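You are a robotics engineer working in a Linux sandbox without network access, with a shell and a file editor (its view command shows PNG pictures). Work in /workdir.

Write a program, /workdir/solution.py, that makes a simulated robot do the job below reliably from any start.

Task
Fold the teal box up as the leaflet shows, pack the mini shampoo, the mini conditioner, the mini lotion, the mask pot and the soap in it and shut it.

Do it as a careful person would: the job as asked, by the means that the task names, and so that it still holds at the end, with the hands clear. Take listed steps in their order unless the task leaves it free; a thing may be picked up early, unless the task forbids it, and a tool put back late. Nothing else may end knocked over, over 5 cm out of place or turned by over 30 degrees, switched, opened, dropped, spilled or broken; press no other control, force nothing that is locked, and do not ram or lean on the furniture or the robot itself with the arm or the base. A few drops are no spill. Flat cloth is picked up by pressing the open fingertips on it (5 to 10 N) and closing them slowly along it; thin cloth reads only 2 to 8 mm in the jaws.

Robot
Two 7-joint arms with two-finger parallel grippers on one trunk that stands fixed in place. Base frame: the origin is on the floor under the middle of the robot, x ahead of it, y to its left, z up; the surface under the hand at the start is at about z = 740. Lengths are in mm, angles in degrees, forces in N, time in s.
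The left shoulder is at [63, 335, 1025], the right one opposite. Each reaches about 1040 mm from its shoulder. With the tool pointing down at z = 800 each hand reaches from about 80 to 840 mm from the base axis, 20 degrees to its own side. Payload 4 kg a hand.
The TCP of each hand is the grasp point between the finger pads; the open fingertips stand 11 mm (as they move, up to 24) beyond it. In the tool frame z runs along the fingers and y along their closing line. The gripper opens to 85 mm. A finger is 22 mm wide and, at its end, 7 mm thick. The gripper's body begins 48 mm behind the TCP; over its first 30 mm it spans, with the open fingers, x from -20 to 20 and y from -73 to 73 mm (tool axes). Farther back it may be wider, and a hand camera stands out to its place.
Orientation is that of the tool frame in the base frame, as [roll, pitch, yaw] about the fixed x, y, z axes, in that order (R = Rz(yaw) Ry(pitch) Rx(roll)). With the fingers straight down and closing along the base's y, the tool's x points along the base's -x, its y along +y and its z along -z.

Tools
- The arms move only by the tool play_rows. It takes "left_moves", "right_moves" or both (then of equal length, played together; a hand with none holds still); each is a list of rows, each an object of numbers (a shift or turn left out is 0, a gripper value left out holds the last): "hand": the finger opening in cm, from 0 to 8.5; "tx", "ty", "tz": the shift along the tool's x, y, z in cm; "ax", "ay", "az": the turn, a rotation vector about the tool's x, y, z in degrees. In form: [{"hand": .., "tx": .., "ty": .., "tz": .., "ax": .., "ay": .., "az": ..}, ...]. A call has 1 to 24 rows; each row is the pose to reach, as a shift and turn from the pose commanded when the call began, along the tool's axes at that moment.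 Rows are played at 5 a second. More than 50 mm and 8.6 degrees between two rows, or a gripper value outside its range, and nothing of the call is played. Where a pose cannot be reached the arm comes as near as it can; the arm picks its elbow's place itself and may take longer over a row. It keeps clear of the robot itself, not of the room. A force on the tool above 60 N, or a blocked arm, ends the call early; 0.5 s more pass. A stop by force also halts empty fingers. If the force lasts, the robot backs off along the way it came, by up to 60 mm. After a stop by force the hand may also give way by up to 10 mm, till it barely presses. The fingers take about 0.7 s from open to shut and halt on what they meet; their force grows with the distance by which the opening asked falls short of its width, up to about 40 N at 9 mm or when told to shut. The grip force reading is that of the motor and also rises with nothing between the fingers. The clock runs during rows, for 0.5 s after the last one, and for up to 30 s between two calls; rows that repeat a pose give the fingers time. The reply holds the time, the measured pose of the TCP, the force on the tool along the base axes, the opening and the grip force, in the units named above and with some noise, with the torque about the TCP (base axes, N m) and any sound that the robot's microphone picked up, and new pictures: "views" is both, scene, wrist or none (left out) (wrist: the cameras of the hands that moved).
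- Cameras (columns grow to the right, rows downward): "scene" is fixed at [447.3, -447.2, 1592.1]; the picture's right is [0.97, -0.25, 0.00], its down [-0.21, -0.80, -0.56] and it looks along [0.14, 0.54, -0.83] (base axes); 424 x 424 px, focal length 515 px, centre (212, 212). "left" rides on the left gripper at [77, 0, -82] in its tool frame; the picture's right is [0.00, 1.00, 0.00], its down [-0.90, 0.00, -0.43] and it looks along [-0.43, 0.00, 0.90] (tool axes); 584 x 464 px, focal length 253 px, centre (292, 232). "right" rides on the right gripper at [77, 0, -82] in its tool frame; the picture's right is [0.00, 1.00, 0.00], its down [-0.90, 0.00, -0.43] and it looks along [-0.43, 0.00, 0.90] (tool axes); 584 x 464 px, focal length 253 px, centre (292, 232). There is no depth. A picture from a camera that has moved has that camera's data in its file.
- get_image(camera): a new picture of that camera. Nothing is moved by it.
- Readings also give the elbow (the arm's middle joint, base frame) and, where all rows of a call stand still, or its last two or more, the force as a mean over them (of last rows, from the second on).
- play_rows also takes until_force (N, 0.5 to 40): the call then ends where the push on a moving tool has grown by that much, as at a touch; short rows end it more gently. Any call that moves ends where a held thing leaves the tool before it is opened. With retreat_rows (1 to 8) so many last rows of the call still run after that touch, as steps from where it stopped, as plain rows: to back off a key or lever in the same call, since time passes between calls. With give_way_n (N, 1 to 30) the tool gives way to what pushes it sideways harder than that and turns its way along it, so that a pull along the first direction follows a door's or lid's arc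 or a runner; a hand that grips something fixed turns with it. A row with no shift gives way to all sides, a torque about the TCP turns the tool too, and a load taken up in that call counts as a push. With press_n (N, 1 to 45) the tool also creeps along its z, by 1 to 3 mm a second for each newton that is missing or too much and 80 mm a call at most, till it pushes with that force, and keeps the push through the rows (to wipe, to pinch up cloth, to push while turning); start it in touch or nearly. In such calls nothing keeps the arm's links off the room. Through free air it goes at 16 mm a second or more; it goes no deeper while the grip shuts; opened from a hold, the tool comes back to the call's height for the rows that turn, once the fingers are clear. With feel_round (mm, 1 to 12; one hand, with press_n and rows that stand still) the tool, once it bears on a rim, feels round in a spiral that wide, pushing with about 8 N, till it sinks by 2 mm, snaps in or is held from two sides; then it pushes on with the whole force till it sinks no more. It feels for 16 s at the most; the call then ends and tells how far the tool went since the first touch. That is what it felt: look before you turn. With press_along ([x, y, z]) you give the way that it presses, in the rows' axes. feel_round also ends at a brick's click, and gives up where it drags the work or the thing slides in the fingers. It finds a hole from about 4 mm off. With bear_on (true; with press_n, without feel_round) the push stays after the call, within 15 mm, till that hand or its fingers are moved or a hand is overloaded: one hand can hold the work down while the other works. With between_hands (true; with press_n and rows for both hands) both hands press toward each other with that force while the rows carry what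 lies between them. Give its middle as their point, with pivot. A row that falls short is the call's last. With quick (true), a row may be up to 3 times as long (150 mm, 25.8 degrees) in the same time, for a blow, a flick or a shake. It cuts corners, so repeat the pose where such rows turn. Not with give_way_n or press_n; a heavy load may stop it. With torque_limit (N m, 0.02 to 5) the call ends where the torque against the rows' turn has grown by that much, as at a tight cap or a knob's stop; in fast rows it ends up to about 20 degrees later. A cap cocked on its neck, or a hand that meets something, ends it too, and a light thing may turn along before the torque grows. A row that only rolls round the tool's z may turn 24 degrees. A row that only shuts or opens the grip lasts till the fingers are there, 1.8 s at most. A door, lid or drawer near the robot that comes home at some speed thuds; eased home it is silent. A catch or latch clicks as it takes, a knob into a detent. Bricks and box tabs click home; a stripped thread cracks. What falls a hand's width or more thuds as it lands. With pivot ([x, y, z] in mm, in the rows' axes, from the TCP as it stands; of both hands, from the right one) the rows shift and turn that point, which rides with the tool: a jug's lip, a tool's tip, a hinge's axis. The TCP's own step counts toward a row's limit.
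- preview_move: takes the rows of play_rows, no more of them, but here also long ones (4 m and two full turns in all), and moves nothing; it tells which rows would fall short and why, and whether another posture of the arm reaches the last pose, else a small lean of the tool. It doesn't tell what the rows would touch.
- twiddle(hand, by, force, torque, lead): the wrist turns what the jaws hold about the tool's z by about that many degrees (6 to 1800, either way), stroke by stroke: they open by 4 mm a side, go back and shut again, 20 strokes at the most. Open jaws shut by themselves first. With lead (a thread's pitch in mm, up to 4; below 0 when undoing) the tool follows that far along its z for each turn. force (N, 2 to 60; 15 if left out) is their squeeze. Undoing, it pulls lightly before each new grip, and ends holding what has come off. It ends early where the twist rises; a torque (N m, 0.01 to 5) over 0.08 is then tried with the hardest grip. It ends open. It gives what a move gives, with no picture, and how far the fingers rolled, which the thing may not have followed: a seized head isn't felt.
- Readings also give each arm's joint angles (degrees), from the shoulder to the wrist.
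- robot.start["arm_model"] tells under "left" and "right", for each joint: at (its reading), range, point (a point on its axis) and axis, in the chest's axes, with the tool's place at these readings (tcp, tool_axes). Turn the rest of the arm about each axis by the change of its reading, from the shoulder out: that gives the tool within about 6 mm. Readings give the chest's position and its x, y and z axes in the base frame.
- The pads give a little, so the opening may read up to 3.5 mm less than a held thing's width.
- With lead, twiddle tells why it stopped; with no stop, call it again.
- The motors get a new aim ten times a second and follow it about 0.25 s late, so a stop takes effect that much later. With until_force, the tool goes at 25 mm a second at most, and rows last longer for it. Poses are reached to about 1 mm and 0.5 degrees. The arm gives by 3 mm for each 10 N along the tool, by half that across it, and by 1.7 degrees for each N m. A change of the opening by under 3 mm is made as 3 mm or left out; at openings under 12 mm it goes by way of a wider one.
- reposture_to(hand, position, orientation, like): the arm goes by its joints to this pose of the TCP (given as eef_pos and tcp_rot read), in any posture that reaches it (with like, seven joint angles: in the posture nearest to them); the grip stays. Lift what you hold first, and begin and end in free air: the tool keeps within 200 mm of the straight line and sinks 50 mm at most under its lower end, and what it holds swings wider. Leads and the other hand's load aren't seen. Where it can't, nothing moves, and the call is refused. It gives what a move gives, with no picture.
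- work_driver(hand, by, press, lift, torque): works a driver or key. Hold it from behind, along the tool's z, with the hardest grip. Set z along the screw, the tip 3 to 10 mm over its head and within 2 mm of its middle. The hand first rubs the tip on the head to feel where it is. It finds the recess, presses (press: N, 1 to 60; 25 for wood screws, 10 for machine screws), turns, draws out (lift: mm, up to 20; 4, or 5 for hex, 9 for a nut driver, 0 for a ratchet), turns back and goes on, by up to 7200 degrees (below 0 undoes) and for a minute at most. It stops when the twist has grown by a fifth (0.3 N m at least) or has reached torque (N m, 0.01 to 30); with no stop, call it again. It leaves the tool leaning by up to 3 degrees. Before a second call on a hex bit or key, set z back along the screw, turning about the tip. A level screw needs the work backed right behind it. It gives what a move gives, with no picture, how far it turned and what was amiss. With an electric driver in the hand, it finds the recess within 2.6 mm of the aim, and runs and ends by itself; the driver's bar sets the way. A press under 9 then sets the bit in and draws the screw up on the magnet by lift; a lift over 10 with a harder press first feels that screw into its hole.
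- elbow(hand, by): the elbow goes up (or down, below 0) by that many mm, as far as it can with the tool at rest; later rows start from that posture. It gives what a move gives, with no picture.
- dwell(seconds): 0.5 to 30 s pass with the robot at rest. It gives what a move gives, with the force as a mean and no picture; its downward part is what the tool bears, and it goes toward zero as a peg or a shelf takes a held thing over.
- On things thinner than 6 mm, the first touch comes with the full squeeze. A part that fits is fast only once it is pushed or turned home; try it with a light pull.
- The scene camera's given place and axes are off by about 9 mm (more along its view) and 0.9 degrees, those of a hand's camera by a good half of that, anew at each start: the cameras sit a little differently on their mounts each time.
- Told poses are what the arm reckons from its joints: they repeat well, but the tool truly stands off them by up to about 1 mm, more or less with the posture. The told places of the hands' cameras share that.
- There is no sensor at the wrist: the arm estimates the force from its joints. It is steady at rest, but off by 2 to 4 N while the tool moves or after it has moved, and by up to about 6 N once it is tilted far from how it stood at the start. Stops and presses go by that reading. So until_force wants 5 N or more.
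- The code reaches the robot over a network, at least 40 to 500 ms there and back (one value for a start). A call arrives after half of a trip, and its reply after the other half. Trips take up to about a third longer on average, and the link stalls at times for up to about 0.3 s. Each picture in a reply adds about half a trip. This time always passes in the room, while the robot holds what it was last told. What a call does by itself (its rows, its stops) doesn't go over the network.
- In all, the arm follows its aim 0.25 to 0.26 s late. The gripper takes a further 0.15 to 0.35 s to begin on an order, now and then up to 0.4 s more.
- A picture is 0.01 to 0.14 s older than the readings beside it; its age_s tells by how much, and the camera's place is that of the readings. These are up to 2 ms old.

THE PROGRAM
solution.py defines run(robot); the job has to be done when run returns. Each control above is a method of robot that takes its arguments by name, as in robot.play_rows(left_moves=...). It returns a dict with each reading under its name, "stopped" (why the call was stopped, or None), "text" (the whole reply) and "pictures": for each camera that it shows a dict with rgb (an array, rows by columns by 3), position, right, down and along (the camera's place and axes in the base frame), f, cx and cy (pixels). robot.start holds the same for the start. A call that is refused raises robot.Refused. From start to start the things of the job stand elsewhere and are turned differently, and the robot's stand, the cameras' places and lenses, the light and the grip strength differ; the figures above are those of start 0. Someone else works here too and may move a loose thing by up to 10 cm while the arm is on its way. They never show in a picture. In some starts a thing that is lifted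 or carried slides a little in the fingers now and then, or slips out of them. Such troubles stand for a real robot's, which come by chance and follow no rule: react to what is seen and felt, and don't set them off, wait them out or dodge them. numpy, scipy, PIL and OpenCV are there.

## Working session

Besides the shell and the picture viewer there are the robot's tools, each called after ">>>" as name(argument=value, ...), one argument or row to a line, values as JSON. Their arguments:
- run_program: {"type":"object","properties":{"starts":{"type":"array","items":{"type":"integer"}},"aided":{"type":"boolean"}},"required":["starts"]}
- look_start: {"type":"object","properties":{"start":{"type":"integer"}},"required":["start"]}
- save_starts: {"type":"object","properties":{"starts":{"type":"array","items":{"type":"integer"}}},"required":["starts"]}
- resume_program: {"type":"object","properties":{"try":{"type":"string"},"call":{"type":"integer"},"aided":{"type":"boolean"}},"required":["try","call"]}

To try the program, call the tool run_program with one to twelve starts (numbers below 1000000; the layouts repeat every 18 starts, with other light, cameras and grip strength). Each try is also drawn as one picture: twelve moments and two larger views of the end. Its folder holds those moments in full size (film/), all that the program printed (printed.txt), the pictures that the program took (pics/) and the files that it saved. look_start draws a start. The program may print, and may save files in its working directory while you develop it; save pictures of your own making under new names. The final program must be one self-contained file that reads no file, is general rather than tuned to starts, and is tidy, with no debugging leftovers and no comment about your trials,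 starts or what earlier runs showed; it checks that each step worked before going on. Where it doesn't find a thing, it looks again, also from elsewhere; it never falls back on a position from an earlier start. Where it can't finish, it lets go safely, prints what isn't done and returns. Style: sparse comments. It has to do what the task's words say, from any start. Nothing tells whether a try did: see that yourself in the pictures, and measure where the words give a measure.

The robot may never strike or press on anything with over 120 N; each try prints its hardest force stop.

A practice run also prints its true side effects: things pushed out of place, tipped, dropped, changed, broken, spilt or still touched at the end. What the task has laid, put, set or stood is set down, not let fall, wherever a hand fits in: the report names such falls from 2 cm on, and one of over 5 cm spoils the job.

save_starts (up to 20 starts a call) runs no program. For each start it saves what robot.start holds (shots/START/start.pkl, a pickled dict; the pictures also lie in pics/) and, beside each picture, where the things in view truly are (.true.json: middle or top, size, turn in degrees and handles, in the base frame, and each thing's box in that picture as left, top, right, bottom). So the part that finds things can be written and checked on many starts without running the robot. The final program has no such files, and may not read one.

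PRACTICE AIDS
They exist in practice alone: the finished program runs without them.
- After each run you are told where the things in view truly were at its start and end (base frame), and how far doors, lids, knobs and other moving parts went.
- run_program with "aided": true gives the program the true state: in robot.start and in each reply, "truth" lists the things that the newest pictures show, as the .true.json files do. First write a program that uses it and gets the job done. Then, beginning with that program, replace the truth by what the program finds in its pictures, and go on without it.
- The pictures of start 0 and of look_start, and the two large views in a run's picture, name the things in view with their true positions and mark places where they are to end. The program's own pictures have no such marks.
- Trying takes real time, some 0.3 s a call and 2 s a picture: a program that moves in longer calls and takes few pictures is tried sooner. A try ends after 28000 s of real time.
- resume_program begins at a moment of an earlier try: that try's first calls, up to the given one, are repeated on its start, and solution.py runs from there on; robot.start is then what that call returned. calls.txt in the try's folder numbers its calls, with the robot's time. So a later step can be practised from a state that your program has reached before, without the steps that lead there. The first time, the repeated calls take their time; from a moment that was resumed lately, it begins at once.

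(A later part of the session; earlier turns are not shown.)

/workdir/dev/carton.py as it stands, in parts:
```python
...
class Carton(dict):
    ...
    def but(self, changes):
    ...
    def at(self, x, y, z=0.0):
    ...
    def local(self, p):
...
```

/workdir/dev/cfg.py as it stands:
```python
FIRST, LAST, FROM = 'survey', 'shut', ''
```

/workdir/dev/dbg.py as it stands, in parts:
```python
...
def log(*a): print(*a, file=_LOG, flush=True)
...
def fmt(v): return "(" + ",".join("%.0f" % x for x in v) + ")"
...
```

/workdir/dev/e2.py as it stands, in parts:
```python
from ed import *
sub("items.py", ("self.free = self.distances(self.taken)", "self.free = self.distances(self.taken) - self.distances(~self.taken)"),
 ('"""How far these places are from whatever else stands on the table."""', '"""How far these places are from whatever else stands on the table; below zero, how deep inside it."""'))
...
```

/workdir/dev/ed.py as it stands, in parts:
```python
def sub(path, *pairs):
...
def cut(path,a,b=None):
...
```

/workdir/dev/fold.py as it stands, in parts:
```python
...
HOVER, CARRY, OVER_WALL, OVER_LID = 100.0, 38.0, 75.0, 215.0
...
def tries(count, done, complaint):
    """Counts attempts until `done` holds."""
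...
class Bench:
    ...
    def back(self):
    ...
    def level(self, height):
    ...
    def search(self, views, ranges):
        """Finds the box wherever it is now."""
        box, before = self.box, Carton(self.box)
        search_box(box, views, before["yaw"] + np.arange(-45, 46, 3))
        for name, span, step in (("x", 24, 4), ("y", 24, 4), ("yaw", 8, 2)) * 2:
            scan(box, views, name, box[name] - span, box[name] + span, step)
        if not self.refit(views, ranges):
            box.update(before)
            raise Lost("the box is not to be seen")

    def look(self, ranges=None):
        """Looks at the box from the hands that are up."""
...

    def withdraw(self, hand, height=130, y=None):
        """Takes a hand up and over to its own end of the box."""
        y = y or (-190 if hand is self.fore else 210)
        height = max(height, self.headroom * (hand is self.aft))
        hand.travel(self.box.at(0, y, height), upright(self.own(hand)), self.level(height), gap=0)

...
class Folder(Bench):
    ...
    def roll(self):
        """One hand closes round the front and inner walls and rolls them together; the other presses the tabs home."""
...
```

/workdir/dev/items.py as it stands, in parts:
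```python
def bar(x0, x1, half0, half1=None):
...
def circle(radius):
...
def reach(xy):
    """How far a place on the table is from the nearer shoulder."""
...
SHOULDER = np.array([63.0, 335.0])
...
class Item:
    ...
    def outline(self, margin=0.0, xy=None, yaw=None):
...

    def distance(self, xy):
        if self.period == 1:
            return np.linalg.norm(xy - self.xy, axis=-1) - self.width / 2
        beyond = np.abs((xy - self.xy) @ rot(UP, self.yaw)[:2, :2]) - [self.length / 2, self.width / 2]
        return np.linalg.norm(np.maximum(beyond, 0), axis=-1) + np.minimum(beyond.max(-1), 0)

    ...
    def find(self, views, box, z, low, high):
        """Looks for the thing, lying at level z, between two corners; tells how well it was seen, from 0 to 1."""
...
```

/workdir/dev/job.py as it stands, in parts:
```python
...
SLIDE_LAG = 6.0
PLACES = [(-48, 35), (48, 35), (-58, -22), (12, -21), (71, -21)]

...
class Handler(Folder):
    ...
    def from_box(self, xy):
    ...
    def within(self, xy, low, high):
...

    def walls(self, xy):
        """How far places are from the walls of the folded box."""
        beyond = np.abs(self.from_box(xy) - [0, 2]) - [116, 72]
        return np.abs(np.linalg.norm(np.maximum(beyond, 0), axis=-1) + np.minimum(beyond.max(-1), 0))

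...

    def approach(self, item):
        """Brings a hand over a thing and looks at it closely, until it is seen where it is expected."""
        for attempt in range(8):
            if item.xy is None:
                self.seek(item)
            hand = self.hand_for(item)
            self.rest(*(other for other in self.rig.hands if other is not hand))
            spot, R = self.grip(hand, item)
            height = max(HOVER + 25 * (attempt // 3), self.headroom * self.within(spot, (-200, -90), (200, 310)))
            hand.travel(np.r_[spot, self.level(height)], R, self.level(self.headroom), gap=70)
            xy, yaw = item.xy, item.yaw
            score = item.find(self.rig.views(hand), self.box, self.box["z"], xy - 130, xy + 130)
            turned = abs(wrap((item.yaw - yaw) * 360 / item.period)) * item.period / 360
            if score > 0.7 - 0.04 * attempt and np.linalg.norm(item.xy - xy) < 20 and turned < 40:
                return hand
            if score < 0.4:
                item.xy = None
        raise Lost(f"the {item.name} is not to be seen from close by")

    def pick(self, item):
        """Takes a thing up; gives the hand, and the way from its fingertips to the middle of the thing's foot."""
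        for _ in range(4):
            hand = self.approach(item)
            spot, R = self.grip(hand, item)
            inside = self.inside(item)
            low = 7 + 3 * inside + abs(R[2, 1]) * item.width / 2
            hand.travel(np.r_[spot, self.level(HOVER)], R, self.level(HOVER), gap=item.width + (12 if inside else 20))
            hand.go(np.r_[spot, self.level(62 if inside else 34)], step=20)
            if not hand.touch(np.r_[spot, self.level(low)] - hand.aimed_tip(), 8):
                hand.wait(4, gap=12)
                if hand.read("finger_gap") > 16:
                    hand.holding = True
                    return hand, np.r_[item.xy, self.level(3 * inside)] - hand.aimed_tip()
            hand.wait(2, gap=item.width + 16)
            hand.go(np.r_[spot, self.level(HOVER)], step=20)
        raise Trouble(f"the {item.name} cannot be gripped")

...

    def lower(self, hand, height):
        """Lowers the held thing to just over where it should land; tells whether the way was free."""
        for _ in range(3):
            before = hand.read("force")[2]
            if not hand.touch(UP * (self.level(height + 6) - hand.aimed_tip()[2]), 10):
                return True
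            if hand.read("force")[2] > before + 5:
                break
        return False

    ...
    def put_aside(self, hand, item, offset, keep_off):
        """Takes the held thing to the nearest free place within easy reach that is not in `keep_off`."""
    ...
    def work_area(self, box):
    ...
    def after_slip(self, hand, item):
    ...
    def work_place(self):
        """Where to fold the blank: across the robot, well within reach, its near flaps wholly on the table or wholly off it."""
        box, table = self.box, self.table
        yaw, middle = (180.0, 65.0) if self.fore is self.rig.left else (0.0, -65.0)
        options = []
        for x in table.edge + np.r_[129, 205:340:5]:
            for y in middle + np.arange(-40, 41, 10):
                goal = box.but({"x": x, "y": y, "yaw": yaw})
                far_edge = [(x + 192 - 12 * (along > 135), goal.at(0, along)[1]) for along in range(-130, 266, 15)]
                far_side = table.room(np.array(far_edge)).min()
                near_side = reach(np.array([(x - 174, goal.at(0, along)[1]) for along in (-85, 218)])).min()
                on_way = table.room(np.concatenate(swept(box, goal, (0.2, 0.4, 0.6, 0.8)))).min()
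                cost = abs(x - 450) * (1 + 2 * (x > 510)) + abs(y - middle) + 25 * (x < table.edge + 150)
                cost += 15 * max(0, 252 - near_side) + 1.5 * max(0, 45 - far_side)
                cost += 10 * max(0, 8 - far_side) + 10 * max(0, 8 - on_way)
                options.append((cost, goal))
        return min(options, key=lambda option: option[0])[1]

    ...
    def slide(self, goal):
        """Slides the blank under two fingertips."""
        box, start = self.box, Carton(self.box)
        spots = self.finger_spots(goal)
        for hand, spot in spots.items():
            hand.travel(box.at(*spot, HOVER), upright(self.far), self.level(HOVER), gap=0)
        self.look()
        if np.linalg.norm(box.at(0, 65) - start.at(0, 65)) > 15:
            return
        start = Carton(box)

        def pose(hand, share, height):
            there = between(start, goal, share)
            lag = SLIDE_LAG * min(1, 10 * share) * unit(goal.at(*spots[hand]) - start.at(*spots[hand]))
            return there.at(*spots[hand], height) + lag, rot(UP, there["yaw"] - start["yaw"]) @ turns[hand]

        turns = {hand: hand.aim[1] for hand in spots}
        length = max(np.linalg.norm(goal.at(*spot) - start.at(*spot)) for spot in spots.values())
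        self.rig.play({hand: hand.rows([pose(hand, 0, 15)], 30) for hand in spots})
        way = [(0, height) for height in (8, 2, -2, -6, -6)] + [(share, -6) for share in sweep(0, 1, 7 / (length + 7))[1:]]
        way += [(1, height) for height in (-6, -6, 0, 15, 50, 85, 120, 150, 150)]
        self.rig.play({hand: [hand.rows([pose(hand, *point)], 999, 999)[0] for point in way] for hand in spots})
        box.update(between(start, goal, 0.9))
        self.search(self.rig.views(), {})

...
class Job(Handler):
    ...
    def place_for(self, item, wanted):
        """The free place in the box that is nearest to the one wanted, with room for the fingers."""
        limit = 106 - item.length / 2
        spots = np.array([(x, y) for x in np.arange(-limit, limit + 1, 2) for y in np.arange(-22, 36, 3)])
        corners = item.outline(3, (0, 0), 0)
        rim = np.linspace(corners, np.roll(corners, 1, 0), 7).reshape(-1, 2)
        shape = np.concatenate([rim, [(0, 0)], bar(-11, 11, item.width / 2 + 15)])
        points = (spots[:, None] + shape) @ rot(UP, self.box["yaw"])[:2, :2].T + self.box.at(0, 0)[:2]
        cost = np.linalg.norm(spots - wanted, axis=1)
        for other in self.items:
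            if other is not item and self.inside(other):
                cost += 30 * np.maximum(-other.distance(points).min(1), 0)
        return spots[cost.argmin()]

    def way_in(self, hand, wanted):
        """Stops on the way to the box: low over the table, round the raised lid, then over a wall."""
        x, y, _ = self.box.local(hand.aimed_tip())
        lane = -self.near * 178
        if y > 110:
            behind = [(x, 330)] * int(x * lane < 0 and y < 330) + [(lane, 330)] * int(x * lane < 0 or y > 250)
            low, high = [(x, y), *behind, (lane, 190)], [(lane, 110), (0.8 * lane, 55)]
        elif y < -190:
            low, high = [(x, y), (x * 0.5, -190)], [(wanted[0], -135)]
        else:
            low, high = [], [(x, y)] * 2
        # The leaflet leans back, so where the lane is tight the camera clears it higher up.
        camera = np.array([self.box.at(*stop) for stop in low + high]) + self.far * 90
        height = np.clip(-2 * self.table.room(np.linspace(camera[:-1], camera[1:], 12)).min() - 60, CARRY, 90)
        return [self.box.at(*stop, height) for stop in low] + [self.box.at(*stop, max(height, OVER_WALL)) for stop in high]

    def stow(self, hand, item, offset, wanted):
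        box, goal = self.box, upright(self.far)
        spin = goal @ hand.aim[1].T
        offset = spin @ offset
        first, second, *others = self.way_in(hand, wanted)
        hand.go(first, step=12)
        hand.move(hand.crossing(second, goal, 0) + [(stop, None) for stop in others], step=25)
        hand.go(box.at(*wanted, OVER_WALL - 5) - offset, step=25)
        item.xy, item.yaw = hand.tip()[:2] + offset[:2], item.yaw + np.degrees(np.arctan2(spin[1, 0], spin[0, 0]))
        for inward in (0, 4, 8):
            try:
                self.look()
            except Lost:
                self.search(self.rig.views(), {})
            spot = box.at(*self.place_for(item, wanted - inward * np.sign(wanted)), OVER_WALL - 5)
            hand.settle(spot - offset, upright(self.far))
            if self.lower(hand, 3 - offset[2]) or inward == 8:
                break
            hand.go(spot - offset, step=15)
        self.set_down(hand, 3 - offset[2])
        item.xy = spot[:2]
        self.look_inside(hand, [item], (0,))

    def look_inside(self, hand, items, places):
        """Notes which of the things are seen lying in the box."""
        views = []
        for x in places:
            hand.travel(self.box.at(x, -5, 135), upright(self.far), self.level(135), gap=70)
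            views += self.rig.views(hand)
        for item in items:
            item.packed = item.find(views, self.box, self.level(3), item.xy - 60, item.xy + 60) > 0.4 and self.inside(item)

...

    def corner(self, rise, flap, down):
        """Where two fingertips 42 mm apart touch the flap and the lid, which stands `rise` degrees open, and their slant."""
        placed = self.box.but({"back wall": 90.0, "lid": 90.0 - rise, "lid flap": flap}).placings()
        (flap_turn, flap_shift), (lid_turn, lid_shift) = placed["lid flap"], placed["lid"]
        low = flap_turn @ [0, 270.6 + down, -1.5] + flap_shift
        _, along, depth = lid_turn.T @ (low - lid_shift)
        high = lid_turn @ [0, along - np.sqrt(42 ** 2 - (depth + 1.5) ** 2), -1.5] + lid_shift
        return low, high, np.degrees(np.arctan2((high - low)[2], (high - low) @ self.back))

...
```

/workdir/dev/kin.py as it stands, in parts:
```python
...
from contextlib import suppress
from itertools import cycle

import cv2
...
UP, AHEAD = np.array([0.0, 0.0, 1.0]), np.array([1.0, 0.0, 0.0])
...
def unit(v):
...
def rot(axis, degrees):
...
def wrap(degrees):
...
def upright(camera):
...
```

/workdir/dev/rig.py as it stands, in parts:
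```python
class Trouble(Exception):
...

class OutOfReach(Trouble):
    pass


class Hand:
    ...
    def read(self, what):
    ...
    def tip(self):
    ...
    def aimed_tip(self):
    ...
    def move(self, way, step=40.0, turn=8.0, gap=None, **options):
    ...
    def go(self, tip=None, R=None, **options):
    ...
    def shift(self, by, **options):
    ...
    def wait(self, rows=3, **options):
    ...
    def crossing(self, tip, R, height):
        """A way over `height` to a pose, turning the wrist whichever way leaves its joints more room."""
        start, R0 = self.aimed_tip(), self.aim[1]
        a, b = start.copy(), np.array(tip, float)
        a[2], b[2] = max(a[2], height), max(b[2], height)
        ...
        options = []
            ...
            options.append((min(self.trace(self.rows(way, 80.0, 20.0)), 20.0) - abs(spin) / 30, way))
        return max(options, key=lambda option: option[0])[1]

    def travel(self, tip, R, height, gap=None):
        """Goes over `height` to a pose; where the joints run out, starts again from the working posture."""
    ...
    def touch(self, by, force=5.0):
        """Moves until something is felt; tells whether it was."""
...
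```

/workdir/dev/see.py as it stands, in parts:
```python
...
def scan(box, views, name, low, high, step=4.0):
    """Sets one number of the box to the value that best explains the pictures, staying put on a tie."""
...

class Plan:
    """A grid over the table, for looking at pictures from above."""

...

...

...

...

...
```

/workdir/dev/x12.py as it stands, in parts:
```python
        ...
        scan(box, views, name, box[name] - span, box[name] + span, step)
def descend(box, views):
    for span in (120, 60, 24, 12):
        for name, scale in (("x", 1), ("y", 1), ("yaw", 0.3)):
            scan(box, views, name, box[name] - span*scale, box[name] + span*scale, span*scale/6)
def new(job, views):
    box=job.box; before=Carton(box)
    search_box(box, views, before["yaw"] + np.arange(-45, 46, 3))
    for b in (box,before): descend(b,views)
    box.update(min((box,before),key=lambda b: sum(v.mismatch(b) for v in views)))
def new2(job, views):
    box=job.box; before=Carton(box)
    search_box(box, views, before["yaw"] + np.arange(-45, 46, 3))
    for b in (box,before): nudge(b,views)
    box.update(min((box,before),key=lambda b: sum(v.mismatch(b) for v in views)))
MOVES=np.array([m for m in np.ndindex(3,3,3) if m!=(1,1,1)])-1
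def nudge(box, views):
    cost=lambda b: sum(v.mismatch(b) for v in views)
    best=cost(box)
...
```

```bash
cd /workdir/dev; python3 - <<'EOF'
from ed import *
sub('see.py', ('''class Plan:
    """A grid''', '''def descend(box, views):
    """Shifts and turns the box by ever smaller steps while that explains the pictures better; gives the mismatch and the box."""
    def tried(x, y, yaw):
        moved = box.but({"x": box["x"] + x, "y": box["y"] + y, "yaw": box["yaw"] + yaw / 3})
        return sum(view.mismatch(moved) for view in views), moved

    for step in (32, 16, 8, 4, 2):
        for _ in range(8):
            before = box
            mismatch, box = min((tried(*move) for move in product((0, step, -step), repeat=3)), key=itemgetter(0))
            if box == before:
                break
    return mismatch, box


class Plan:
    """A grid'''))
sub('kin.py', ('from itertools import cycle\n', 'from itertools import cycle, product\nfrom operator import itemgetter\n'))
sub('fold.py', ('''        for name, span, step in (("x", 24, 4), ("y", 24, 4), ("yaw", 8, 2)) * 2:
            scan(box, views, name, box[name] - span, box[name] + span, step)
''', '''        box.update(min(descend(box, views), descend(before, views), key=itemgetter(0))[1])
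'''),
('''    def withdraw(self, hand, height=130''', '''    def keep_track(self):
        try:
            self.look()
        except Lost:
            self.search(self.rig.views(), {})

    def withdraw(self, hand, height=130'''))
sub('items.py', ('''    def distance(self, xy):
        if self.period''', '''    def rim(self, yaw=None):
        """Points just outside the thing, from its middle."""
        corners = self.outline(3, (0, 0), yaw)
        return np.linspace(corners, np.roll(corners, 1, 0), 7).reshape(-1, 2)

    def fingers(self, yaw):
        """Points of the outer faces of fingers that stand open round the thing, from the middle between them."""
        return np.array([(x, y * (self.width / 2 + 15)) for x in (-11, 0, 11) for y in (1, -1)]) @ rot(UP, yaw)[:2, :2].T

    def distance(self, xy):
        if self.period'''))
s=open('job.py').read()
s=s.replace(cut('job.py','    def walls(self, xy):','    def approach(self, item):'), '''    def clearance(self, item, points):
        """How far the points stay from the other things and, on this thing's side, from the walls of the folded box."""
        rooms = [other.distance(points).min() for other in self.items if other is not item and other.xy is not None]
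        if self.headroom == OVER_LID:
            beyond = (np.abs(self.from_box(points) - [0, 2]) - [116, 72]).max(1)
            rooms.append(-2 - beyond.max() if self.inside(item) else beyond.min() - 14)
        return min(rooms, default=np.inf)

    def awkwardness(self, hand, spot, yaw):
        """What speaks against an upright hand at this place and turn: the lid, the leaflet and its own wrist."""
        body = spot + np.array([(70, 0), (0, 75), (0, -75)]) @ rot(UP, yaw)[:2, :2].T
        at_lid = self.within(body, (-125, 100), (125, 245)).sum() * (self.headroom == OVER_LID)
        return 80 * at_lid + 5 * max(0, 15 - self.table.room(body).min()) + abs(wrap(yaw + 25 * hand.side)) / 5

    def best_grip(self, hand, item):
        """The best place on the table and turn of the hand for taking a thing."""
        def cost(offset, yaw):
            cramped = max(0, 8 - self.clearance(item, spots[offset] + item.fingers(yaw)))
            return 20 * cramped + abs(offset) + self.awkwardness(hand, spots[offset], yaw)

        spots = {offset: item.xy + (item.grip + offset) * rot(UP, item.yaw)[:2, 0] for offset in (0, 10, -10)}
        choices = product(spots, (item.yaw, item.yaw + 180)) if item.period > 1 else product([0], range(0, 360, 15))
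        offset, yaw = min(choices, key=lambda choice: cost(*choice))
        return spots[offset], yaw

    def grip(self, hand, item):
        """The place and the tool's axes for taking a thing; far out, the hand leans back."""
        spot, yaw = self.best_grip(hand, item)
        R = upright(rot(UP, yaw)[:, 0])
        if reach(spot) > 700:
            outward = np.r_[spot - SHOULDER * [1, hand.side], 0]
            R = rot(np.cross(outward, UP), (reach(spot) - 685) / 5) @ R
        return spot, R

''')
s=s.replace(cut('job.py','    def pick(self, item):','    def lower(self, hand, height):'), '''    def draw_clear(self, hand, item, points):
        """Draws a thing under the shut fingertips to where these points round it have more room."""
        def merit(way):
            room, goal = self.clearance(item, points + way), item.xy + way
            return min(room, 10, self.table.room(goal) - 30, goal[0] - self.table.edge - 50) + min(room, 50) / 10

        way = max(circle(35), key=merit)
        heading = np.degrees(np.arctan2(way[1], way[0]))
        yaw = min(heading, heading + 180, key=lambda yaw: self.awkwardness(hand, item.xy + way, yaw))
        hand.travel(np.r_[item.xy + way / 7, self.level(HOVER)], upright(rot(UP, yaw)[:, 0]), self.level(HOVER), gap=0)
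        if hand.touch(UP * (12 - HOVER)):
            hand.shift(np.r_[way, 0], step=4, press_n=6)
            item.xy = item.xy + way
        hand.go(np.r_[hand.aimed_tip()[:2], self.level(HOVER + 30)], step=20)
        if self.inside(item):
            self.keep_track()
            self.look_inside(hand, 0)

    def pick(self, item):
        """Takes a thing up; gives the hand, and the way from its fingertips to the middle of the thing's foot."""
        for attempt in range(7):
            hand = self.approach(item)
            spot, yaw = self.best_grip(hand, item)
            points = np.vstack([spot + item.fingers(yaw), item.xy + item.rim()])
            if self.clearance(item, points) < -2 * attempt:
                self.draw_clear(hand, item, points)
                continue
            spot, R = self.grip(hand, item)
            inside = self.inside(item)
            low = 7 + 3 * inside + abs(R[2, 1]) * item.width / 2
            hand.travel(np.r_[spot, self.level(HOVER)], R, self.level(HOVER), gap=item.width + (12 if inside else 20))
            hand.go(np.r_[spot, self.level(62 if inside else 34)], step=20)
            if not hand.touch(np.r_[spot, self.level(low)] - hand.aimed_tip(), 8):
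                hand.wait(4, gap=12)
                if hand.read("finger_gap") > 16:
                    hand.holding = True
                    return hand, np.r_[item.xy, self.level(3 * inside)] - hand.aimed_tip()
            hand.wait(2, gap=item.width + 16)
            hand.go(np.r_[spot, self.level(HOVER)], step=20)
        raise Stuck(f"the {item.name} cannot be gripped")

    def inside(self, item):
        return self.headroom == OVER_LID and item.xy is not None and self.within(item.xy, (-112, -68), (112, 74))

    def look_inside(self, hand, *places):
        """Checks that the things taken as packed are seen lying in the box, and notes where."""
        packed, views, middle = [item for item in self.items if item.packed], [], self.box.at(0, 0)[:2]
        for x in places * bool(packed):
            hand.travel(self.box.at(x, -5, 135), upright(self.far), self.level(135), gap=70)
            views += self.rig.views(hand)
        for item in packed:
            item.packed = item.find(views, self.box, self.level(3), middle - 120, middle + 120) > 0.4 and self.inside(item)

''')
s=s.replace(cut('job.py','''    def look_inside(self, hand, items, places):''','    def corner(self, rise'), '''    def pack_one(self, item, wanted):
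        try:
            hand, offset = self.pick(item)
        except Stuck:
            if not self.inside(item):
                raise
            print(f"The {item.name} slipped into the box and stays where it fell.")
            item.packed = True
            return
        try:
            if hand.aim[1][2, 2] > -0.999:
                self.put_aside(hand, item, offset, self.work_area(self.box))
            else:
                self.stow(hand, item, offset, wanted)
        except Slipped:
            self.after_slip(hand, item)

    def pack(self):
        self.look_inside(self.fore, 0)
        for _ in tries(3, lambda: all(item.packed for item in self.items), "the things do not stay in the box"):
            for item, (x, y) in zip(self.items, PLACES):
                for _ in tries(7, lambda: item.packed, f"the {item.name} does not get into the box"):
                    self.pack_one(item, (self.near * x, y))
            hand = min(self.rig.hands, key=lambda hand: np.linalg.norm(hand.tip() - self.box.at(0, 0)))
            self.look_inside(hand, 0, self.near * 50)

''')
open('job.py','w').write(s)
sub('job.py',
('PLACES = [(-48, 35), (48, 35), (-58, -22), (12, -21), (71, -21)]', '# Places in the box, toward the robot and toward the lid; nothing has to be carried over a thing already packed.\nPLACES = [(48, 35), (-48, 35), (58, -22), (-12, -21), (-71, -21)]'),
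('''        corners = item.outline(3, (0, 0), 0)
        rim = np.linspace(corners, np.roll(corners, 1, 0), 7).reshape(-1, 2)
        shape = np.concatenate([rim, [(0, 0)], bar(-11, 11, item.width / 2 + 15)])
''','''        shape = np.vstack([item.rim(0), (0, 0), item.fingers(0)])
'''),
('[(lane, 110), (0.8 * lane, 55)]', '[(lane, 110), (0.9 * lane, wanted[1])]'),
('''            try:
                self.look()
            except Lost:
                self.search(self.rig.views(), {})
''','''            self.keep_track()
'''),
('''        item.xy = spot[:2]
        self.look_inside(hand, [item], (0,))
''','''        item.xy, item.packed = spot[:2], True
        self.look_inside(hand, 0)
'''),
('return min(options, key=lambda option: option[0])[1]','return min(options, key=itemgetter(0))[1]'))
sub('rig.py', ('class OutOfReach(Trouble):','class Stuck(Trouble):\n    pass\n\n\nclass OutOfReach(Trouble):'),
('max(options, key=lambda option: option[0])[1]','max(options, key=itemgetter(0))[1]'))
EOF
./mk.sh kin.py rig.py carton.py see.py items.py fold.py job.py main.py; awk 'length>128' ../solution.py; cp old/solution_066.py ../solution.py
```

```text
    """Shifts and turns the box by ever smaller steps while that explains the pictures better; gives the mismatch and the box."""
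```

```bash
cd /workdir/dev; python3 - <<'EOF'
from ed import *
sub('see.py', ('"""Shifts and turns the box by ever smaller steps while that explains the pictures better; gives the mismatch and the box."""','"""Moves the box by ever smaller steps while that explains the pictures better; gives the mismatch left and the box."""'))
sub('job.py',
('''    def look_inside(self, hand, *places):''','''    def look_inside(self, *places):'''),
('''        for x in places * bool(packed):
''','''        hand = min(self.rig.hands, key=lambda hand: np.linalg.norm(hand.tip()[:2] - middle))
        for x in places * bool(packed):
'''),
('''            self.keep_track()
            self.look_inside(hand, 0)''','''            self.keep_track()
            self.look_inside(0)'''),
('''True
        self.look_inside(hand, 0)''','''True
        self.look_inside(0)'''),
('self.look_inside(self.fore, 0)','self.look_inside(0)'),
('''            hand = min(self.rig.hands, key=lambda hand: np.linalg.norm(hand.tip() - self.box.at(0, 0)))
            self.look_inside(hand, 0, self.near * 50)''','''            self.look_inside(0, self.near * 50)'''),
('if self.clearance(item, points) < -2 * attempt:','if self.clearance(item, points) < -2 * attempt and reach(spot) < 700:'))
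EOF
cat > faults2.py <<'EOF'

_Job = Job

class Job(_Job):
    def stow(self, hand, item, offset, wanted):
        done = self.__dict__.setdefault("dropped", [])
        if item.name in done:
            return _Job.stow(self, hand, item, offset, wanted)
        done.append(item.name)
        rng = np.random.default_rng(int(abs(self.rig.last["time"]) * 1000) + SEED)
        goal = upright(self.far); offset = goal @ hand.aim[1].T @ offset
        first, second, *others = self.way_in(hand, wanted)
        hand.go(first, step=12)
        hand.move(hand.crossing(second, goal, 0) + [(stop, None) for stop in others], step=25)
        a, b = hand.aimed_tip(), self.box.at(*wanted, OVER_WALL - 5) - offset
        line = np.linspace(a, b, 200); at = np.argmax(self.within(line[:, :2], (-116, -72), (116, 74)))
        d = rng.uniform(-15, 35)
        p = line[at] - unit(b - a) * d
        hand.go(p, step=25)
        log("   !! FAULT drop", item.name, fmt(self.box.local(p)), "d=%.0f" % d)
        hand.holding = False
        hand.go(p + unit(b - a) * 50, step=25, gap=item.width + 14); hand.holding = True
        hand.wait(4, gap=12); hand.wait(4, gap=12)
        raise Trouble("no slip")
    def draw_clear(self, hand, item, points):
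        log("   !! DRAW", item.name, fmt(self.from_box(item.xy)), "clearance %.0f" % self.clearance(item, points))
        _Job.draw_clear(self, hand, item, points)
    def after_slip(self, hand, item):
        _Job.after_slip(self, hand, item)
        t = self.rig.robot.T.get(item.name)
        log("   !! LIES", item.name, fmt(self.box.local(t["centre"])), "tilt", t.get("tilt", 0))
EOF
echo "FIRST, LAST, FROM, SEED = 'survey', 'shut', '', 0" > cfg.py
./mk.sh kin.py rig.py carton.py see.py items.py fold.py job.py dbg.py faults2.py cfg.py
```

```text
(no output)
```

>>> run_program(
  starts=[0,1,2,3,5,10,11,12,13,14,15,16],
  aided=true,
)

```text
start 0: the program ran to its end; ended at 1201 s after 709 calls; force stops 0; side effects: none; picture: runs/067_start0/film.png
truly, at the start (base frame, mm): teal box middle [552.0, 200.0, 741.0], turned -173.0 degrees; mini shampoo middle [619.0, 455.0, 750.0], turned 78.0 degrees; teal box inside top [552.0, 198.0, 743.0], turned -173.0 degrees; mini conditioner middle [503.0, 464.0, 750.0], turned -15.0 degrees; mini lotion middle [685.0, -203.0, 750.0], turned -99.0 degrees; mask pot middle [412.0, 461.0, 751.0], turned 54.0 degrees; soap middle [554.0, -186.0, 750.0], turned -64.0 degrees; teal box right lid wing middle [446.0, -17.0, 741.0], turned to 0.0 degrees (shut 90.0, open 0.0); teal box right back ear middle [423.0, 82.0, 741.0], turned to 0.0 degrees (shut 90.0, open 0.0); teal box inner wall middle [532.0, 358.0, 741.0], turned to -0.0 degrees (shut 90.0, open 0.0); teal box wall top middle [536.0, 330.0, 741.0], turned to -0.0 degrees (shut 90.0, open 0.0); teal box front wall middle [539.0, 302.0, 741.0], turned to -0.0 degrees (shut 90.0, open 0.0); teal box right side middle [411.0, 183.0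, 741.0], turned to 0.0 degrees (shut 90.0, open 0.0); teal box right front ear middle [398.0, 285.0, 741.0], turned to -0.0 degrees (shut 90.0, open 0.0); teal box lid middle [576.0, 2.0, 741.0], turned to 0.0 degrees (shut 90.0, open 0.0); teal box back wall middle [564.0, 99.0, 741.0], turned to -0.0 degrees (shut 90.0, open 0.0)
truly, at the end (base frame, mm): teal box middle [458.0, 97.0, 741.0], turned -180.0 degrees; teal box wall top middle [457.0, 170.0, 793.0], turned to 89.2 degrees (shut 90.0, open 0.0); teal box lid flap middle [458.0, 161.0, 793.0], turned to 92.1 degrees (shut 90.0, open 0.0); teal box front wall middle [457.0, 174.0, 767.0], turned to 89.4 degrees (shut 90.0, open 0.0); teal box lid middle [458.0, 88.0, 803.0], turned to 84.5 degrees (shut 90.0, open 0.0); teal box right side middle [341.0, 96.0, 767.0], turned to 89.3 degrees (shut 90.0, open 0.0); teal box left lid wing middle [570.0, 95.0, 784.0], turned to 89.3 degrees (shut 90.0, open 0.0); teal box left side middle [575.0, 98.0, 767.0], turned to 89.4 degrees (shut 90.0, open 0.0); teal box back wall middle [459.0, 19.0, 767.0], turned to 86.8 degrees (shut 90.0, open 0.0)
truly, parts that move: teal box right lid wing turns from 90 (shut) to 0 (open) degrees: 0 at the start, -0.1 to 159.5 on the way, 90.3 at the end; teal box right back ear turns from 90 (shut) to 0 (open) degrees: 0 at the start, -72.3 to 156.6 on the way, 89.4 at the end; teal box inner wall turns from 90 (shut) to 0 (open) degrees: -0 at the start, -0 to 137.2 on the way, 90 at the end; teal box wall top turns from 90 (shut) to 0 (open) degrees: -0 at the start, -0.2 to 92 on the way, 89.2 at the end; teal box front wall turns from 90 (shut) to 0 (open) degrees: -0 at the start, -0.2 to 90.5 on the way, 89.4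 at the end; teal box right side turns from 90 (shut) to 0 (open) degrees: 0 at the start, -0.5 to 159.1 on the way, 89.3 at the end; teal box right front ear turns from 90 (shut) to 0 (open) degrees: -0 at the start, -72.3 to 162.7 on the way, 89.6 at the end; teal box lid turns from 90 (shut) to 0 (open) degrees: 0 at the start, -0.2 to 84.6 on the way, 84.5 at the end

start 1: the program ran to its end; ended at 1132 s after 659 calls; force stops 0; side effects: gp mask was dropped, not set down; mask pot was let fall 7 cm into its place; picture: runs/067_start1/film.png
truly, at the start (base frame, mm): teal box middle [515.0, -22.0, 741.0], turned 178.0 degrees; mini shampoo middle [609.0, 354.0, 750.0], turned 163.0 degrees; teal box inside top [515.0, -23.0, 743.0], turned 178.0 degrees; mini conditioner middle [510.0, 297.0, 750.0], turned 169.0 degrees; mini lotion middle [466.0, -476.0, 750.0], turned -17.0 degrees; mask pot middle [331.0, 176.0, 751.0], turned 122.0 degrees; soap middle [395.0, -389.0, 750.0], turned -13.0 degrees; teal box lid middle [507.0, -221.0, 741.0], turned to 0.0 degrees (shut 90.0, open 0.0); teal box back wall middle [511.0, -124.0, 741.0], turned to -0.0 degrees (shut 90.0, open 0.0); teal box lid flap middle [503.0, -313.0, 741.0], turned to 0.0 degrees (shut 90.0, open 0.0); teal box inner wall middle [521.0, 138.0, 741.0], turned to -0.0 degrees (shut 90.0, open 0.0); teal box right lid wing middle [375.0, -219.0, 741.0], turned to 0.0 degrees (shut 90.0, open 0.0); teal box left lid wing middle [638.0, -229.0, 741.0], turned to 0.0 degrees (shut 90.0, open 0.0); teal box wall top middle [520.0, 110.0, 741.0], turned to -0.0 degrees (shut 90.0, open 0.0); teal box right back ear middle [369.0, -118.0, 741.0], turned to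 0.0 degrees (shut 90.0, open 0.0); teal box left back ear middle [653.0, -129.0, 741.0], turned to 0.0 degrees (shut 90.0, open 0.0)
truly, at the end (base frame, mm): teal box middle [465.0, 76.0, 741.0], turned 179.0 degrees; teal box inside top [465.0, 74.0, 743.0], turned 179.0 degrees; teal box wall top middle [466.0, 149.0, 793.0], turned to 87.6 degrees (shut 90.0, open 0.0); teal box front wall middle [467.0, 153.0, 767.0], turned to 89.4 degrees (shut 90.0, open 0.0); teal box inner wall middle [466.0, 145.0, 768.0], turned to 91.6 degrees (shut 90.0, open 0.0); teal box lid flap middle [466.0, 141.0, 768.0], turned to 86.0 degrees (shut 90.0, open 0.0); teal box lid middle [465.0, 69.0, 791.0], turned to 93.7 degrees (shut 90.0, open 0.0); teal box right lid wing middle [353.0, 74.0, 771.0], turned to 90.3 degrees (shut 90.0, open 0.0); teal box right side middle [348.0, 78.0, 767.0], turned to 90.0 degrees (shut 90.0, open 0.0); teal box left side middle [582.0, 73.0, 767.0], turned to 89.5 degrees (shut 90.0, open 0.0); teal box back wall middle [463.0, -2.0, 767.0], turned to 87.6 degrees (shut 90.0, open 0.0)
truly, parts that move: teal box lid turns from 90 (shut) to 0 (open) degrees: 0 at the start, -0.2 to 93.7 on the way, 93.7 at the end; teal box back wall turns from 90 (shut) to 0 (open) degrees: -0 at the start, -0.4 to 90.5 on the way, 87.6 at the end; teal box lid flap turns from 90 (shut) to 0 (open) degrees: 0 at the start, 0 to 110.8 on the way, 86 at the end; teal box inner wall turns from 90 (shut) to 0 (open) degrees: -0 at the start, -0 to 138.8 on the way, 91.6 at the end; teal box right lid wing turns from 90 (shut) to 0 (open) degrees: 0 at the start, 0 to 158.9 on the way, 90.3 at the end; teal box left lid wing turns from 90 (shut) to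 0 (open) degrees: 0 at the start, 0 to 158.1 on the way, 89.6 at the end; teal box wall top turns from 90 (shut) to 0 (open) degrees: -0 at the start, -0.1 to 91.2 on the way, 87.6 at the end; teal box right back ear turns from 90 (shut) to 0 (open) degrees: 0 at the start, -73.1 to 157.2 on the way, 89.5 at the end

start 2: the program ran to its end; ended at 1120 s after 688 calls; force stops 0; side effects: gp mask was dropped, not set down; mask pot was let fall 6 cm into its place; picture: runs/067_start2/film.png
truly, at the start (base frame, mm): teal box middle [426.0, 100.0, 741.0], turned -177.0 degrees; mini shampoo middle [452.0, 327.0, 750.0], turned 76.0 degrees; teal box inside top [426.0, 99.0, 743.0], turned -177.0 degrees; mini conditioner middle [404.0, 433.0, 750.0], turned 88.0 degrees; mini lotion middle [520.0, -354.0, 750.0], turned -120.0 degrees; mask pot middle [585.0, 470.0, 751.0], turned 94.0 degrees; soap middle [369.0, -317.0, 750.0], turned -12.0 degrees; teal box inner wall middle [417.0, 260.0, 741.0], turned to -0.0 degrees (shut 90.0, open 0.0); teal box left lid wing middle [569.0, -94.0, 741.0], turned to 0.0 degrees (shut 90.0, open 0.0); teal box wall top middle [418.0, 231.0, 741.0], turned to -0.0 degrees (shut 90.0, open 0.0); teal box lid middle [437.0, -98.0, 741.0], turned to 0.0 degrees (shut 90.0, open 0.0); teal box left back ear middle [574.0, 7.0, 741.0], turned to 0.0 degrees (shut 90.0, open 0.0); teal box left front ear middle [562.0, 211.0, 741.0], turned to -0.0 degrees (shut 90.0, open 0.0); teal box lid flap middle [443.0, -191.0, 741.0], turned to 0.0 degrees (shut 90.0, open 0.0); teal box front wall middle [420.0, 203.0, 741.0], turned to -0.0 degrees (shut 90.0, open 0.0); teal box back wall middle [432.0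, -2.0, 741.0], turned to -0.0 degrees (shut 90.0, open 0.0)
truly, at the end (base frame, mm): teal box middle [438.0, 77.0, 741.0], turned -180.0 degrees; mini shampoo middle [391.0, 44.0, 753.0], turned 90.0 degrees; teal box inside top [438.0, 75.0, 743.0], turned -180.0 degrees; mini conditioner middle [488.0, 43.0, 753.0], turned -90.0 degrees; mini lotion middle [383.0, 100.0, 753.0], turned 90.0 degrees; mask pot middle [453.0, 304.0, 751.0], turned 124.0 degrees; soap middle [351.0, -429.0, 750.0], turned -12.0 degrees; teal box lid flap middle [438.0, -144.0, 886.0], turned to 63.1 degrees (shut 90.0, open 0.0); teal box wall top middle [438.0, 150.0, 793.0], turned to 89.9 degrees (shut 90.0, open 0.0); teal box front wall middle [438.0, 153.0, 767.0], turned to 89.4 degrees (shut 90.0, open 0.0); teal box inner wall middle [438.0, 146.0, 768.0], turned to 89.3 degrees (shut 90.0, open 0.0); teal box lid middle [438.0, -94.0, 820.0], turned to -0.0 degrees (shut 90.0, open 0.0); teal box right lid wing middle [327.0, -85.0, 837.0], turned to 92.7 degrees (shut 90.0, open 0.0); teal box left side middle [554.0, 77.0, 767.0], turned to 89.8 degrees (shut 90.0, open 0.0); teal box right side middle [321.0, 76.0, 767.0], turned to 89.4 degrees (shut 90.0, open 0.0); teal box back wall middle [438.0, -20.0, 758.0], turned to 39.7 degrees (shut 90.0, open 0.0)
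truly, parts that move: teal box inner wall turns from 90 (shut) to 0 (open) degrees: -0 at the start, -0 to 136.7 on the way, 89.3 at the end; teal box left lid wing turns from 90 (shut) to 0 (open) degrees: 0 at the start, 0 to 157.9 on the way, 90 at the end; teal box wall top turns from 90 (shut) to 0 (open) degrees: -0 at the start, -0.1 to 91.9 on the way, 89.9 at the end; teal box lid turns from 90 (shut) to 0 (open) degrees: 0 at the start, -0.1 to 3.9 on the way, -0 at the end; teal box left back ear turns from 90 (shut) to 0 (open) degrees: 0 at the start, -74.1 to 155.9 on the way, 88.4 at the end; teal box left front ear turns from 90 (shut) to 0 (open) degrees: -0 at the start, -74.2 to 162.6 on the way, 89.6 at the end; teal box lid flap turns from 90 (shut) to 0 (open) degrees: 0 at the start, 0 to 113 on the way, 63.1 at the end; teal box front wall turns from 90 (shut) to 0 (open) degrees: -0 at the start, -0.2 to 90.5 on the way, 89.4 at the end

start 3: the program ran to its end; ended at 1185 s after 704 calls; force stops 0; side effects: gp mask was dropped, not set down; mask pot was let fall 6 cm into its place; picture: runs/067_start3/film.png
truly, at the start (base frame, mm): teal box middle [483.0, 66.0, 741.0], turned -176.0 degrees; mini shampoo middle [650.0, 284.0, 750.0], turned 154.0 degrees; teal box inside top [483.0, 64.0, 743.0], turned -176.0 degrees; mini conditioner middle [540.0, 395.0, 750.0], turned -102.0 degrees; mini lotion middle [620.0, -359.0, 750.0], turned 45.0 degrees; mask pot middle [378.0, 289.0, 751.0], turned 25.0 degrees; soap middle [411.0, -378.0, 750.0], turned -98.0 degrees; teal box lid middle [498.0, -133.0, 741.0], turned to 0.0 degrees (shut 90.0, open 0.0); teal box inner wall middle [471.0, 225.0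, 741.0], turned to -0.0 degrees (shut 90.0, open 0.0); teal box wall top middle [473.0, 196.0, 741.0], turned to -0.0 degrees (shut 90.0, open 0.0); teal box front wall middle [475.0, 168.0, 741.0], turned to -0.0 degrees (shut 90.0, open 0.0); teal box lid flap middle [506.0, -225.0, 741.0], turned to 0.0 degrees (shut 90.0, open 0.0); teal box back wall middle [491.0, -36.0, 741.0], turned to -0.0 degrees (shut 90.0, open 0.0); teal box left lid wing middle [630.0, -126.0, 741.0], turned to 0.0 degrees (shut 90.0, open 0.0); teal box left back ear middle [632.0, -25.0, 741.0], turned to 0.0 degrees (shut 90.0, open 0.0); teal box right lid wing middle [368.0, -146.0, 741.0], turned to 0.0 degrees (shut 90.0, open 0.0)
truly, at the end (base frame, mm): teal box middle [455.0, 72.0, 741.0], turned 180.0 degrees; mini shampoo middle [409.0, 40.0, 753.0], turned -91.0 degrees; teal box inside top [455.0, 71.0, 743.0], turned 180.0 degrees; mini conditioner middle [505.0, 38.0, 753.0], turned -90.0 degrees; mini lotion middle [399.0, 97.0, 753.0], turned 89.0 degrees; mask pot middle [470.0, 111.0, 754.0], turned 56.0 degrees; soap middle [397.0, -440.0, 750.0], turned -97.0 degrees; teal box lid flap middle [454.0, -148.0, 887.0], turned to 62.8 degrees (shut 90.0, open 0.0); teal box wall top middle [455.0, 146.0, 793.0], turned to 88.5 degrees (shut 90.0, open 0.0); teal box front wall middle [455.0, 149.0, 767.0], turned to 89.4 degrees (shut 90.0, open 0.0); teal box lid middle [454.0, -98.0, 820.0], turned to 0.2 degrees (shut 90.0, open 0.0); teal box right lid wing middle [343.0, -87.0, 837.0], turned to 92.9 degrees (shut 90.0, open 0.0); teal box right side middle [338.0, 73.0, 767.0], turned to 89.5 degrees (shut 90.0, open 0.0); teal box left side middle [572.0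, 72.0, 767.0], turned to 89.2 degrees (shut 90.0, open 0.0); teal box back wall middle [454.0, -24.0, 758.0], turned to 40.0 degrees (shut 90.0, open 0.0); teal box right back ear middle [366.0, -1.0, 767.0], turned to 88.7 degrees (shut 90.0, open 0.0)
truly, parts that move: teal box lid turns from 90 (shut) to 0 (open) degrees: 0 at the start, -0.1 to 2.9 on the way, 0.2 at the end; teal box inner wall turns from 90 (shut) to 0 (open) degrees: -0 at the start, -0 to 136.2 on the way, 90.7 at the end; teal box wall top turns from 90 (shut) to 0 (open) degrees: -0 at the start, -0.1 to 90.8 on the way, 88.5 at the end; teal box front wall turns from 90 (shut) to 0 (open) degrees: -0 at the start, -0.2 to 90.5 on the way, 89.4 at the end; teal box lid flap turns from 90 (shut) to 0 (open) degrees: 0 at the start, 0 to 112.2 on the way, 62.8 at the end; teal box back wall turns from 90 (shut) to 0 (open) degrees: -0 at the start, -0.3 to 89.4 on the way, 40 at the end; teal box left lid wing turns from 90 (shut) to 0 (open) degrees: 0 at the start, 0 to 159.3 on the way, 90 at the end; teal box left back ear turns from 90 (shut) to 0 (open) degrees: 0 at the start, -68.9 to 156.3 on the way, 89.9 at the end

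start 5: the program ran to its end; ended at 1412 s after 930 calls; force stops 0; side effects: mini lotion was let fall 4 cm into its place; soap was let fall 4 cm into its place; picture: runs/067_start5/film.png
truly, at the start (base frame, mm): teal box middle [477.0, -3.0, 741.0], turned -157.0 degrees; mini shampoo middle [318.0, 300.0, 750.0], turned 1.0 degrees; teal box inside top [478.0, -5.0, 743.0], turned -157.0 degrees; mini conditioner middle [411.0, 337.0, 750.0], turned 69.0 degrees; mini lotion middle [709.0, -354.0, 750.0], turned -16.0 degrees; mask pot middle [587.0, 371.0, 751.0], turned -88.0 degrees; soap middle [308.0, -194.0, 750.0], turned 171.0 degrees; teal box lid middle [555.0, -186.0, 741.0], turned to 0.0 degrees (shut 90.0, open 0.0); teal box back wall middle [517.0, -97.0, 741.0], turned to -0.0 degrees (shut 90.0, open 0.0); teal box right lid wing middle [435.0, -241.0, 741.0], turned to 0.0 degrees (shut 90.0, open 0.0); teal box lid flap middle [591.0, -272.0, 741.0], turned to 0.0 degrees (shut 90.0, open 0.0); teal box right back ear middle [386.0, -152.0, 741.0], turned to 0.0 degrees (shut 90.0, open 0.0); teal box left lid wing middle [677.0, -138.0, 741.0], turned to 0.0 degrees (shut 90.0, open 0.0); teal box left front ear middle [567.0, 147.0, 741.0], turned to -0.0 degrees (shut 90.0, open 0.0); teal box left back ear middle [647.0, -41.0, 741.0], turned to 0.0 degrees (shut 90.0, open 0.0); teal box inner wall middle [414.0, 144.0, 741.0], turned to -0.0 degrees (shut 90.0, open 0.0)
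truly, at the end (base frame, mm): teal box inside top [452.0, 75.0, 743.0], turned -180.0 degrees; teal box wall top middle [452.0, 150.0, 793.0], turned to 88.1 degrees (shut 90.0, open 0.0); teal box front wall middle [452.0, 154.0, 767.0], turned to 89.4 degrees (shut 90.0, open 0.0); teal box inner wall middle [452.0, 146.0, 768.0], turned to 91.1 degrees (shut 90.0, open 0.0); teal box lid flap middle [452.0, 142.0, 770.0], turned to 86.7 degrees (shut 90.0, open 0.0); teal box lid middle [452.0, 70.0, 792.0], turned to 93.0 degrees (shut 90.0, open 0.0); teal box right lid wing middle [341.0, 72.0, 772.0], turned to 91.9 degrees (shut 90.0, open 0.0); teal box right side middle [335.0, 76.0, 767.0], turned to 89.4 degrees (shut 90.0, open 0.0); teal box left lid wing middle [565.0, 73.0, 772.0], turned to 87.9 degrees (shut 90.0, open 0.0); teal box left side middle [569.0, 78.0, 767.0], turned to 89.4 degrees (shut 90.0, open 0.0); teal box back wall middle [453.0, -1.0, 767.0], turned to 87.6 degrees (shut 90.0, open 0.0)
truly, parts that move: teal box lid turns from 90 (shut) to 0 (open) degrees: 0 at the start, -0.6 to 93 on the way, 93 at the end; teal box back wall turns from 90 (shut) to 0 (open) degrees: -0 at the start, -0.2 to 90.5 on the way, 87.6 at the end; teal box right lid wing turns from 90 (shut) to 0 (open) degrees: 0 at the start, 0 to 162.5 on the way, 91.9 at the end; teal box lid flap turns from 90 (shut) to 0 (open) degrees: 0 at the start, 0 to 110.6 on the way, 86.7 at the end; teal box right back ear turns from 90 (shut) to 0 (open) degrees: 0 at the start, -72.5 to 157.1 on the way, 89.4 at the end; teal box left lid wing turns from 90 (shut) to 0 (open) degrees: 0 at the start, 0 to 158.6 on the way, 87.9 at the end; teal box left front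 ear turns from 90 (shut) to 0 (open) degrees: -0 at the start, -68.7 to 159.5 on the way, 89.6 at the end; teal box left back ear turns from 90 (shut) to 0 (open) degrees: 0 at the start, -68.6 to 158.6 on the way, 89.4 at the end
The mini lotion slipped into the box and stays where it fell.
The soap slipped into the box and stays where it fell.
The mini lotion slipped into the box and stays where it fell.

start 10: the program ran to its end; ended at 1226 s after 657 calls; force stops 0; side effects: none; picture: runs/067_start10/film.png
truly, at the start (base frame, mm): teal box middle [371.0, 102.0, 741.0], turned 171.0 degrees; mini shampoo middle [636.0, 476.0, 750.0], turned -95.0 degrees; teal box inside top [371.0, 100.0, 743.0], turned 171.0 degrees; mini conditioner middle [581.0, 378.0, 750.0], turned 10.0 degrees; mini lotion middle [467.0, -278.0, 750.0], turned 34.0 degrees; mask pot middle [338.0, 432.0, 751.0], turned -65.0 degrees; soap middle [286.0, -272.0, 750.0], turned 126.0 degrees; teal box left back ear middle [494.0, -22.0, 741.0], turned to 0.0 degrees (shut 90.0, open 0.0); teal box left lid wing middle [467.0, -120.0, 741.0], turned to 0.0 degrees (shut 90.0, open 0.0); teal box back wall middle [354.0, 1.0, 741.0], turned to -0.0 degrees (shut 90.0, open 0.0); teal box left side middle [511.0, 78.0, 741.0], turned to 0.0 degrees (shut 90.0, open 0.0); teal box lid middle [338.0, -95.0, 741.0], turned to 0.0 degrees (shut 90.0, open 0.0); teal box inner wall middle [397.0, 259.0, 741.0], turned to -0.0 degrees (shut 90.0, open 0.0); teal box wall top middle [392.0, 231.0, 741.0], turned to -0.0 degrees (shut 90.0, open 0.0); teal box left front ear middle [528.0, 179.0, 741.0], turned to -0.0 degrees (shut 90.0, open 0.0); teal box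 lid flap middle [323.0, -186.0, 741.0], turned to 0.0 degrees (shut 90.0, open 0.0)
truly, at the end (base frame, mm): teal box wall top middle [416.0, 159.0, 793.0], turned to 88.3 degrees (shut 90.0, open 0.0); teal box front wall middle [416.0, 162.0, 767.0], turned to 89.4 degrees (shut 90.0, open 0.0); teal box lid flap middle [416.0, 151.0, 770.0], turned to 86.7 degrees (shut 90.0, open 0.0); teal box lid middle [415.0, 78.0, 792.0], turned to 93.0 degrees (shut 90.0, open 0.0); teal box left lid wing middle [527.0, 81.0, 772.0], turned to 90.2 degrees (shut 90.0, open 0.0); teal box left side middle [532.0, 85.0, 767.0], turned to 89.4 degrees (shut 90.0, open 0.0); teal box right lid wing middle [304.0, 82.0, 772.0], turned to 91.3 degrees (shut 90.0, open 0.0); teal box right side middle [299.0, 86.0, 767.0], turned to 89.4 degrees (shut 90.0, open 0.0); teal box back wall middle [415.0, 8.0, 767.0], turned to 87.6 degrees (shut 90.0, open 0.0); leaflet middle [735.0, 82.0, 873.0], turned -99.0 degrees
truly, parts that move: teal box left back ear turns from 90 (shut) to 0 (open) degrees: 0 at the start, -69.5 to 157 on the way, 89.4 at the end; teal box left lid wing turns from 90 (shut) to 0 (open) degrees: 0 at the start, 0 to 159.7 on the way, 90.2 at the end; teal box back wall turns from 90 (shut) to 0 (open) degrees: -0 at the start, -1 to 90.5 on the way, 87.6 at the end; teal box left side turns from 90 (shut) to 0 (open) degrees: 0 at the start, 0 to 158.3 on the way, 89.4 at the end; teal box lid turns from 90 (shut) to 0 (open) degrees: 0 at the start, -1.8 to 93 on the way, 93 at the end; teal box inner wall turns from 90 (shut) to 0 (open) degrees: -0 at the start, -0 to 138.5 on the way, 90.9 at the end; teal box wall top turns from 90 (shut)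 to 0 (open) degrees: -0 at the start, -0.1 to 91.2 on the way, 88.3 at the end; teal box left front ear turns from 90 (shut) to 0 (open) degrees: -0 at the start, -69.5 to 161.9 on the way, 89.6 at the end

start 11: the program ran to its end; ended at 1221 s after 808 calls; force stops 0; side effects: gp bar was dropped, not set down; gp lotion was dropped, not set down; mini lotion was let fall 6 cm into its place; soap was let fall 5 cm into its place; picture: runs/067_start11/film.png
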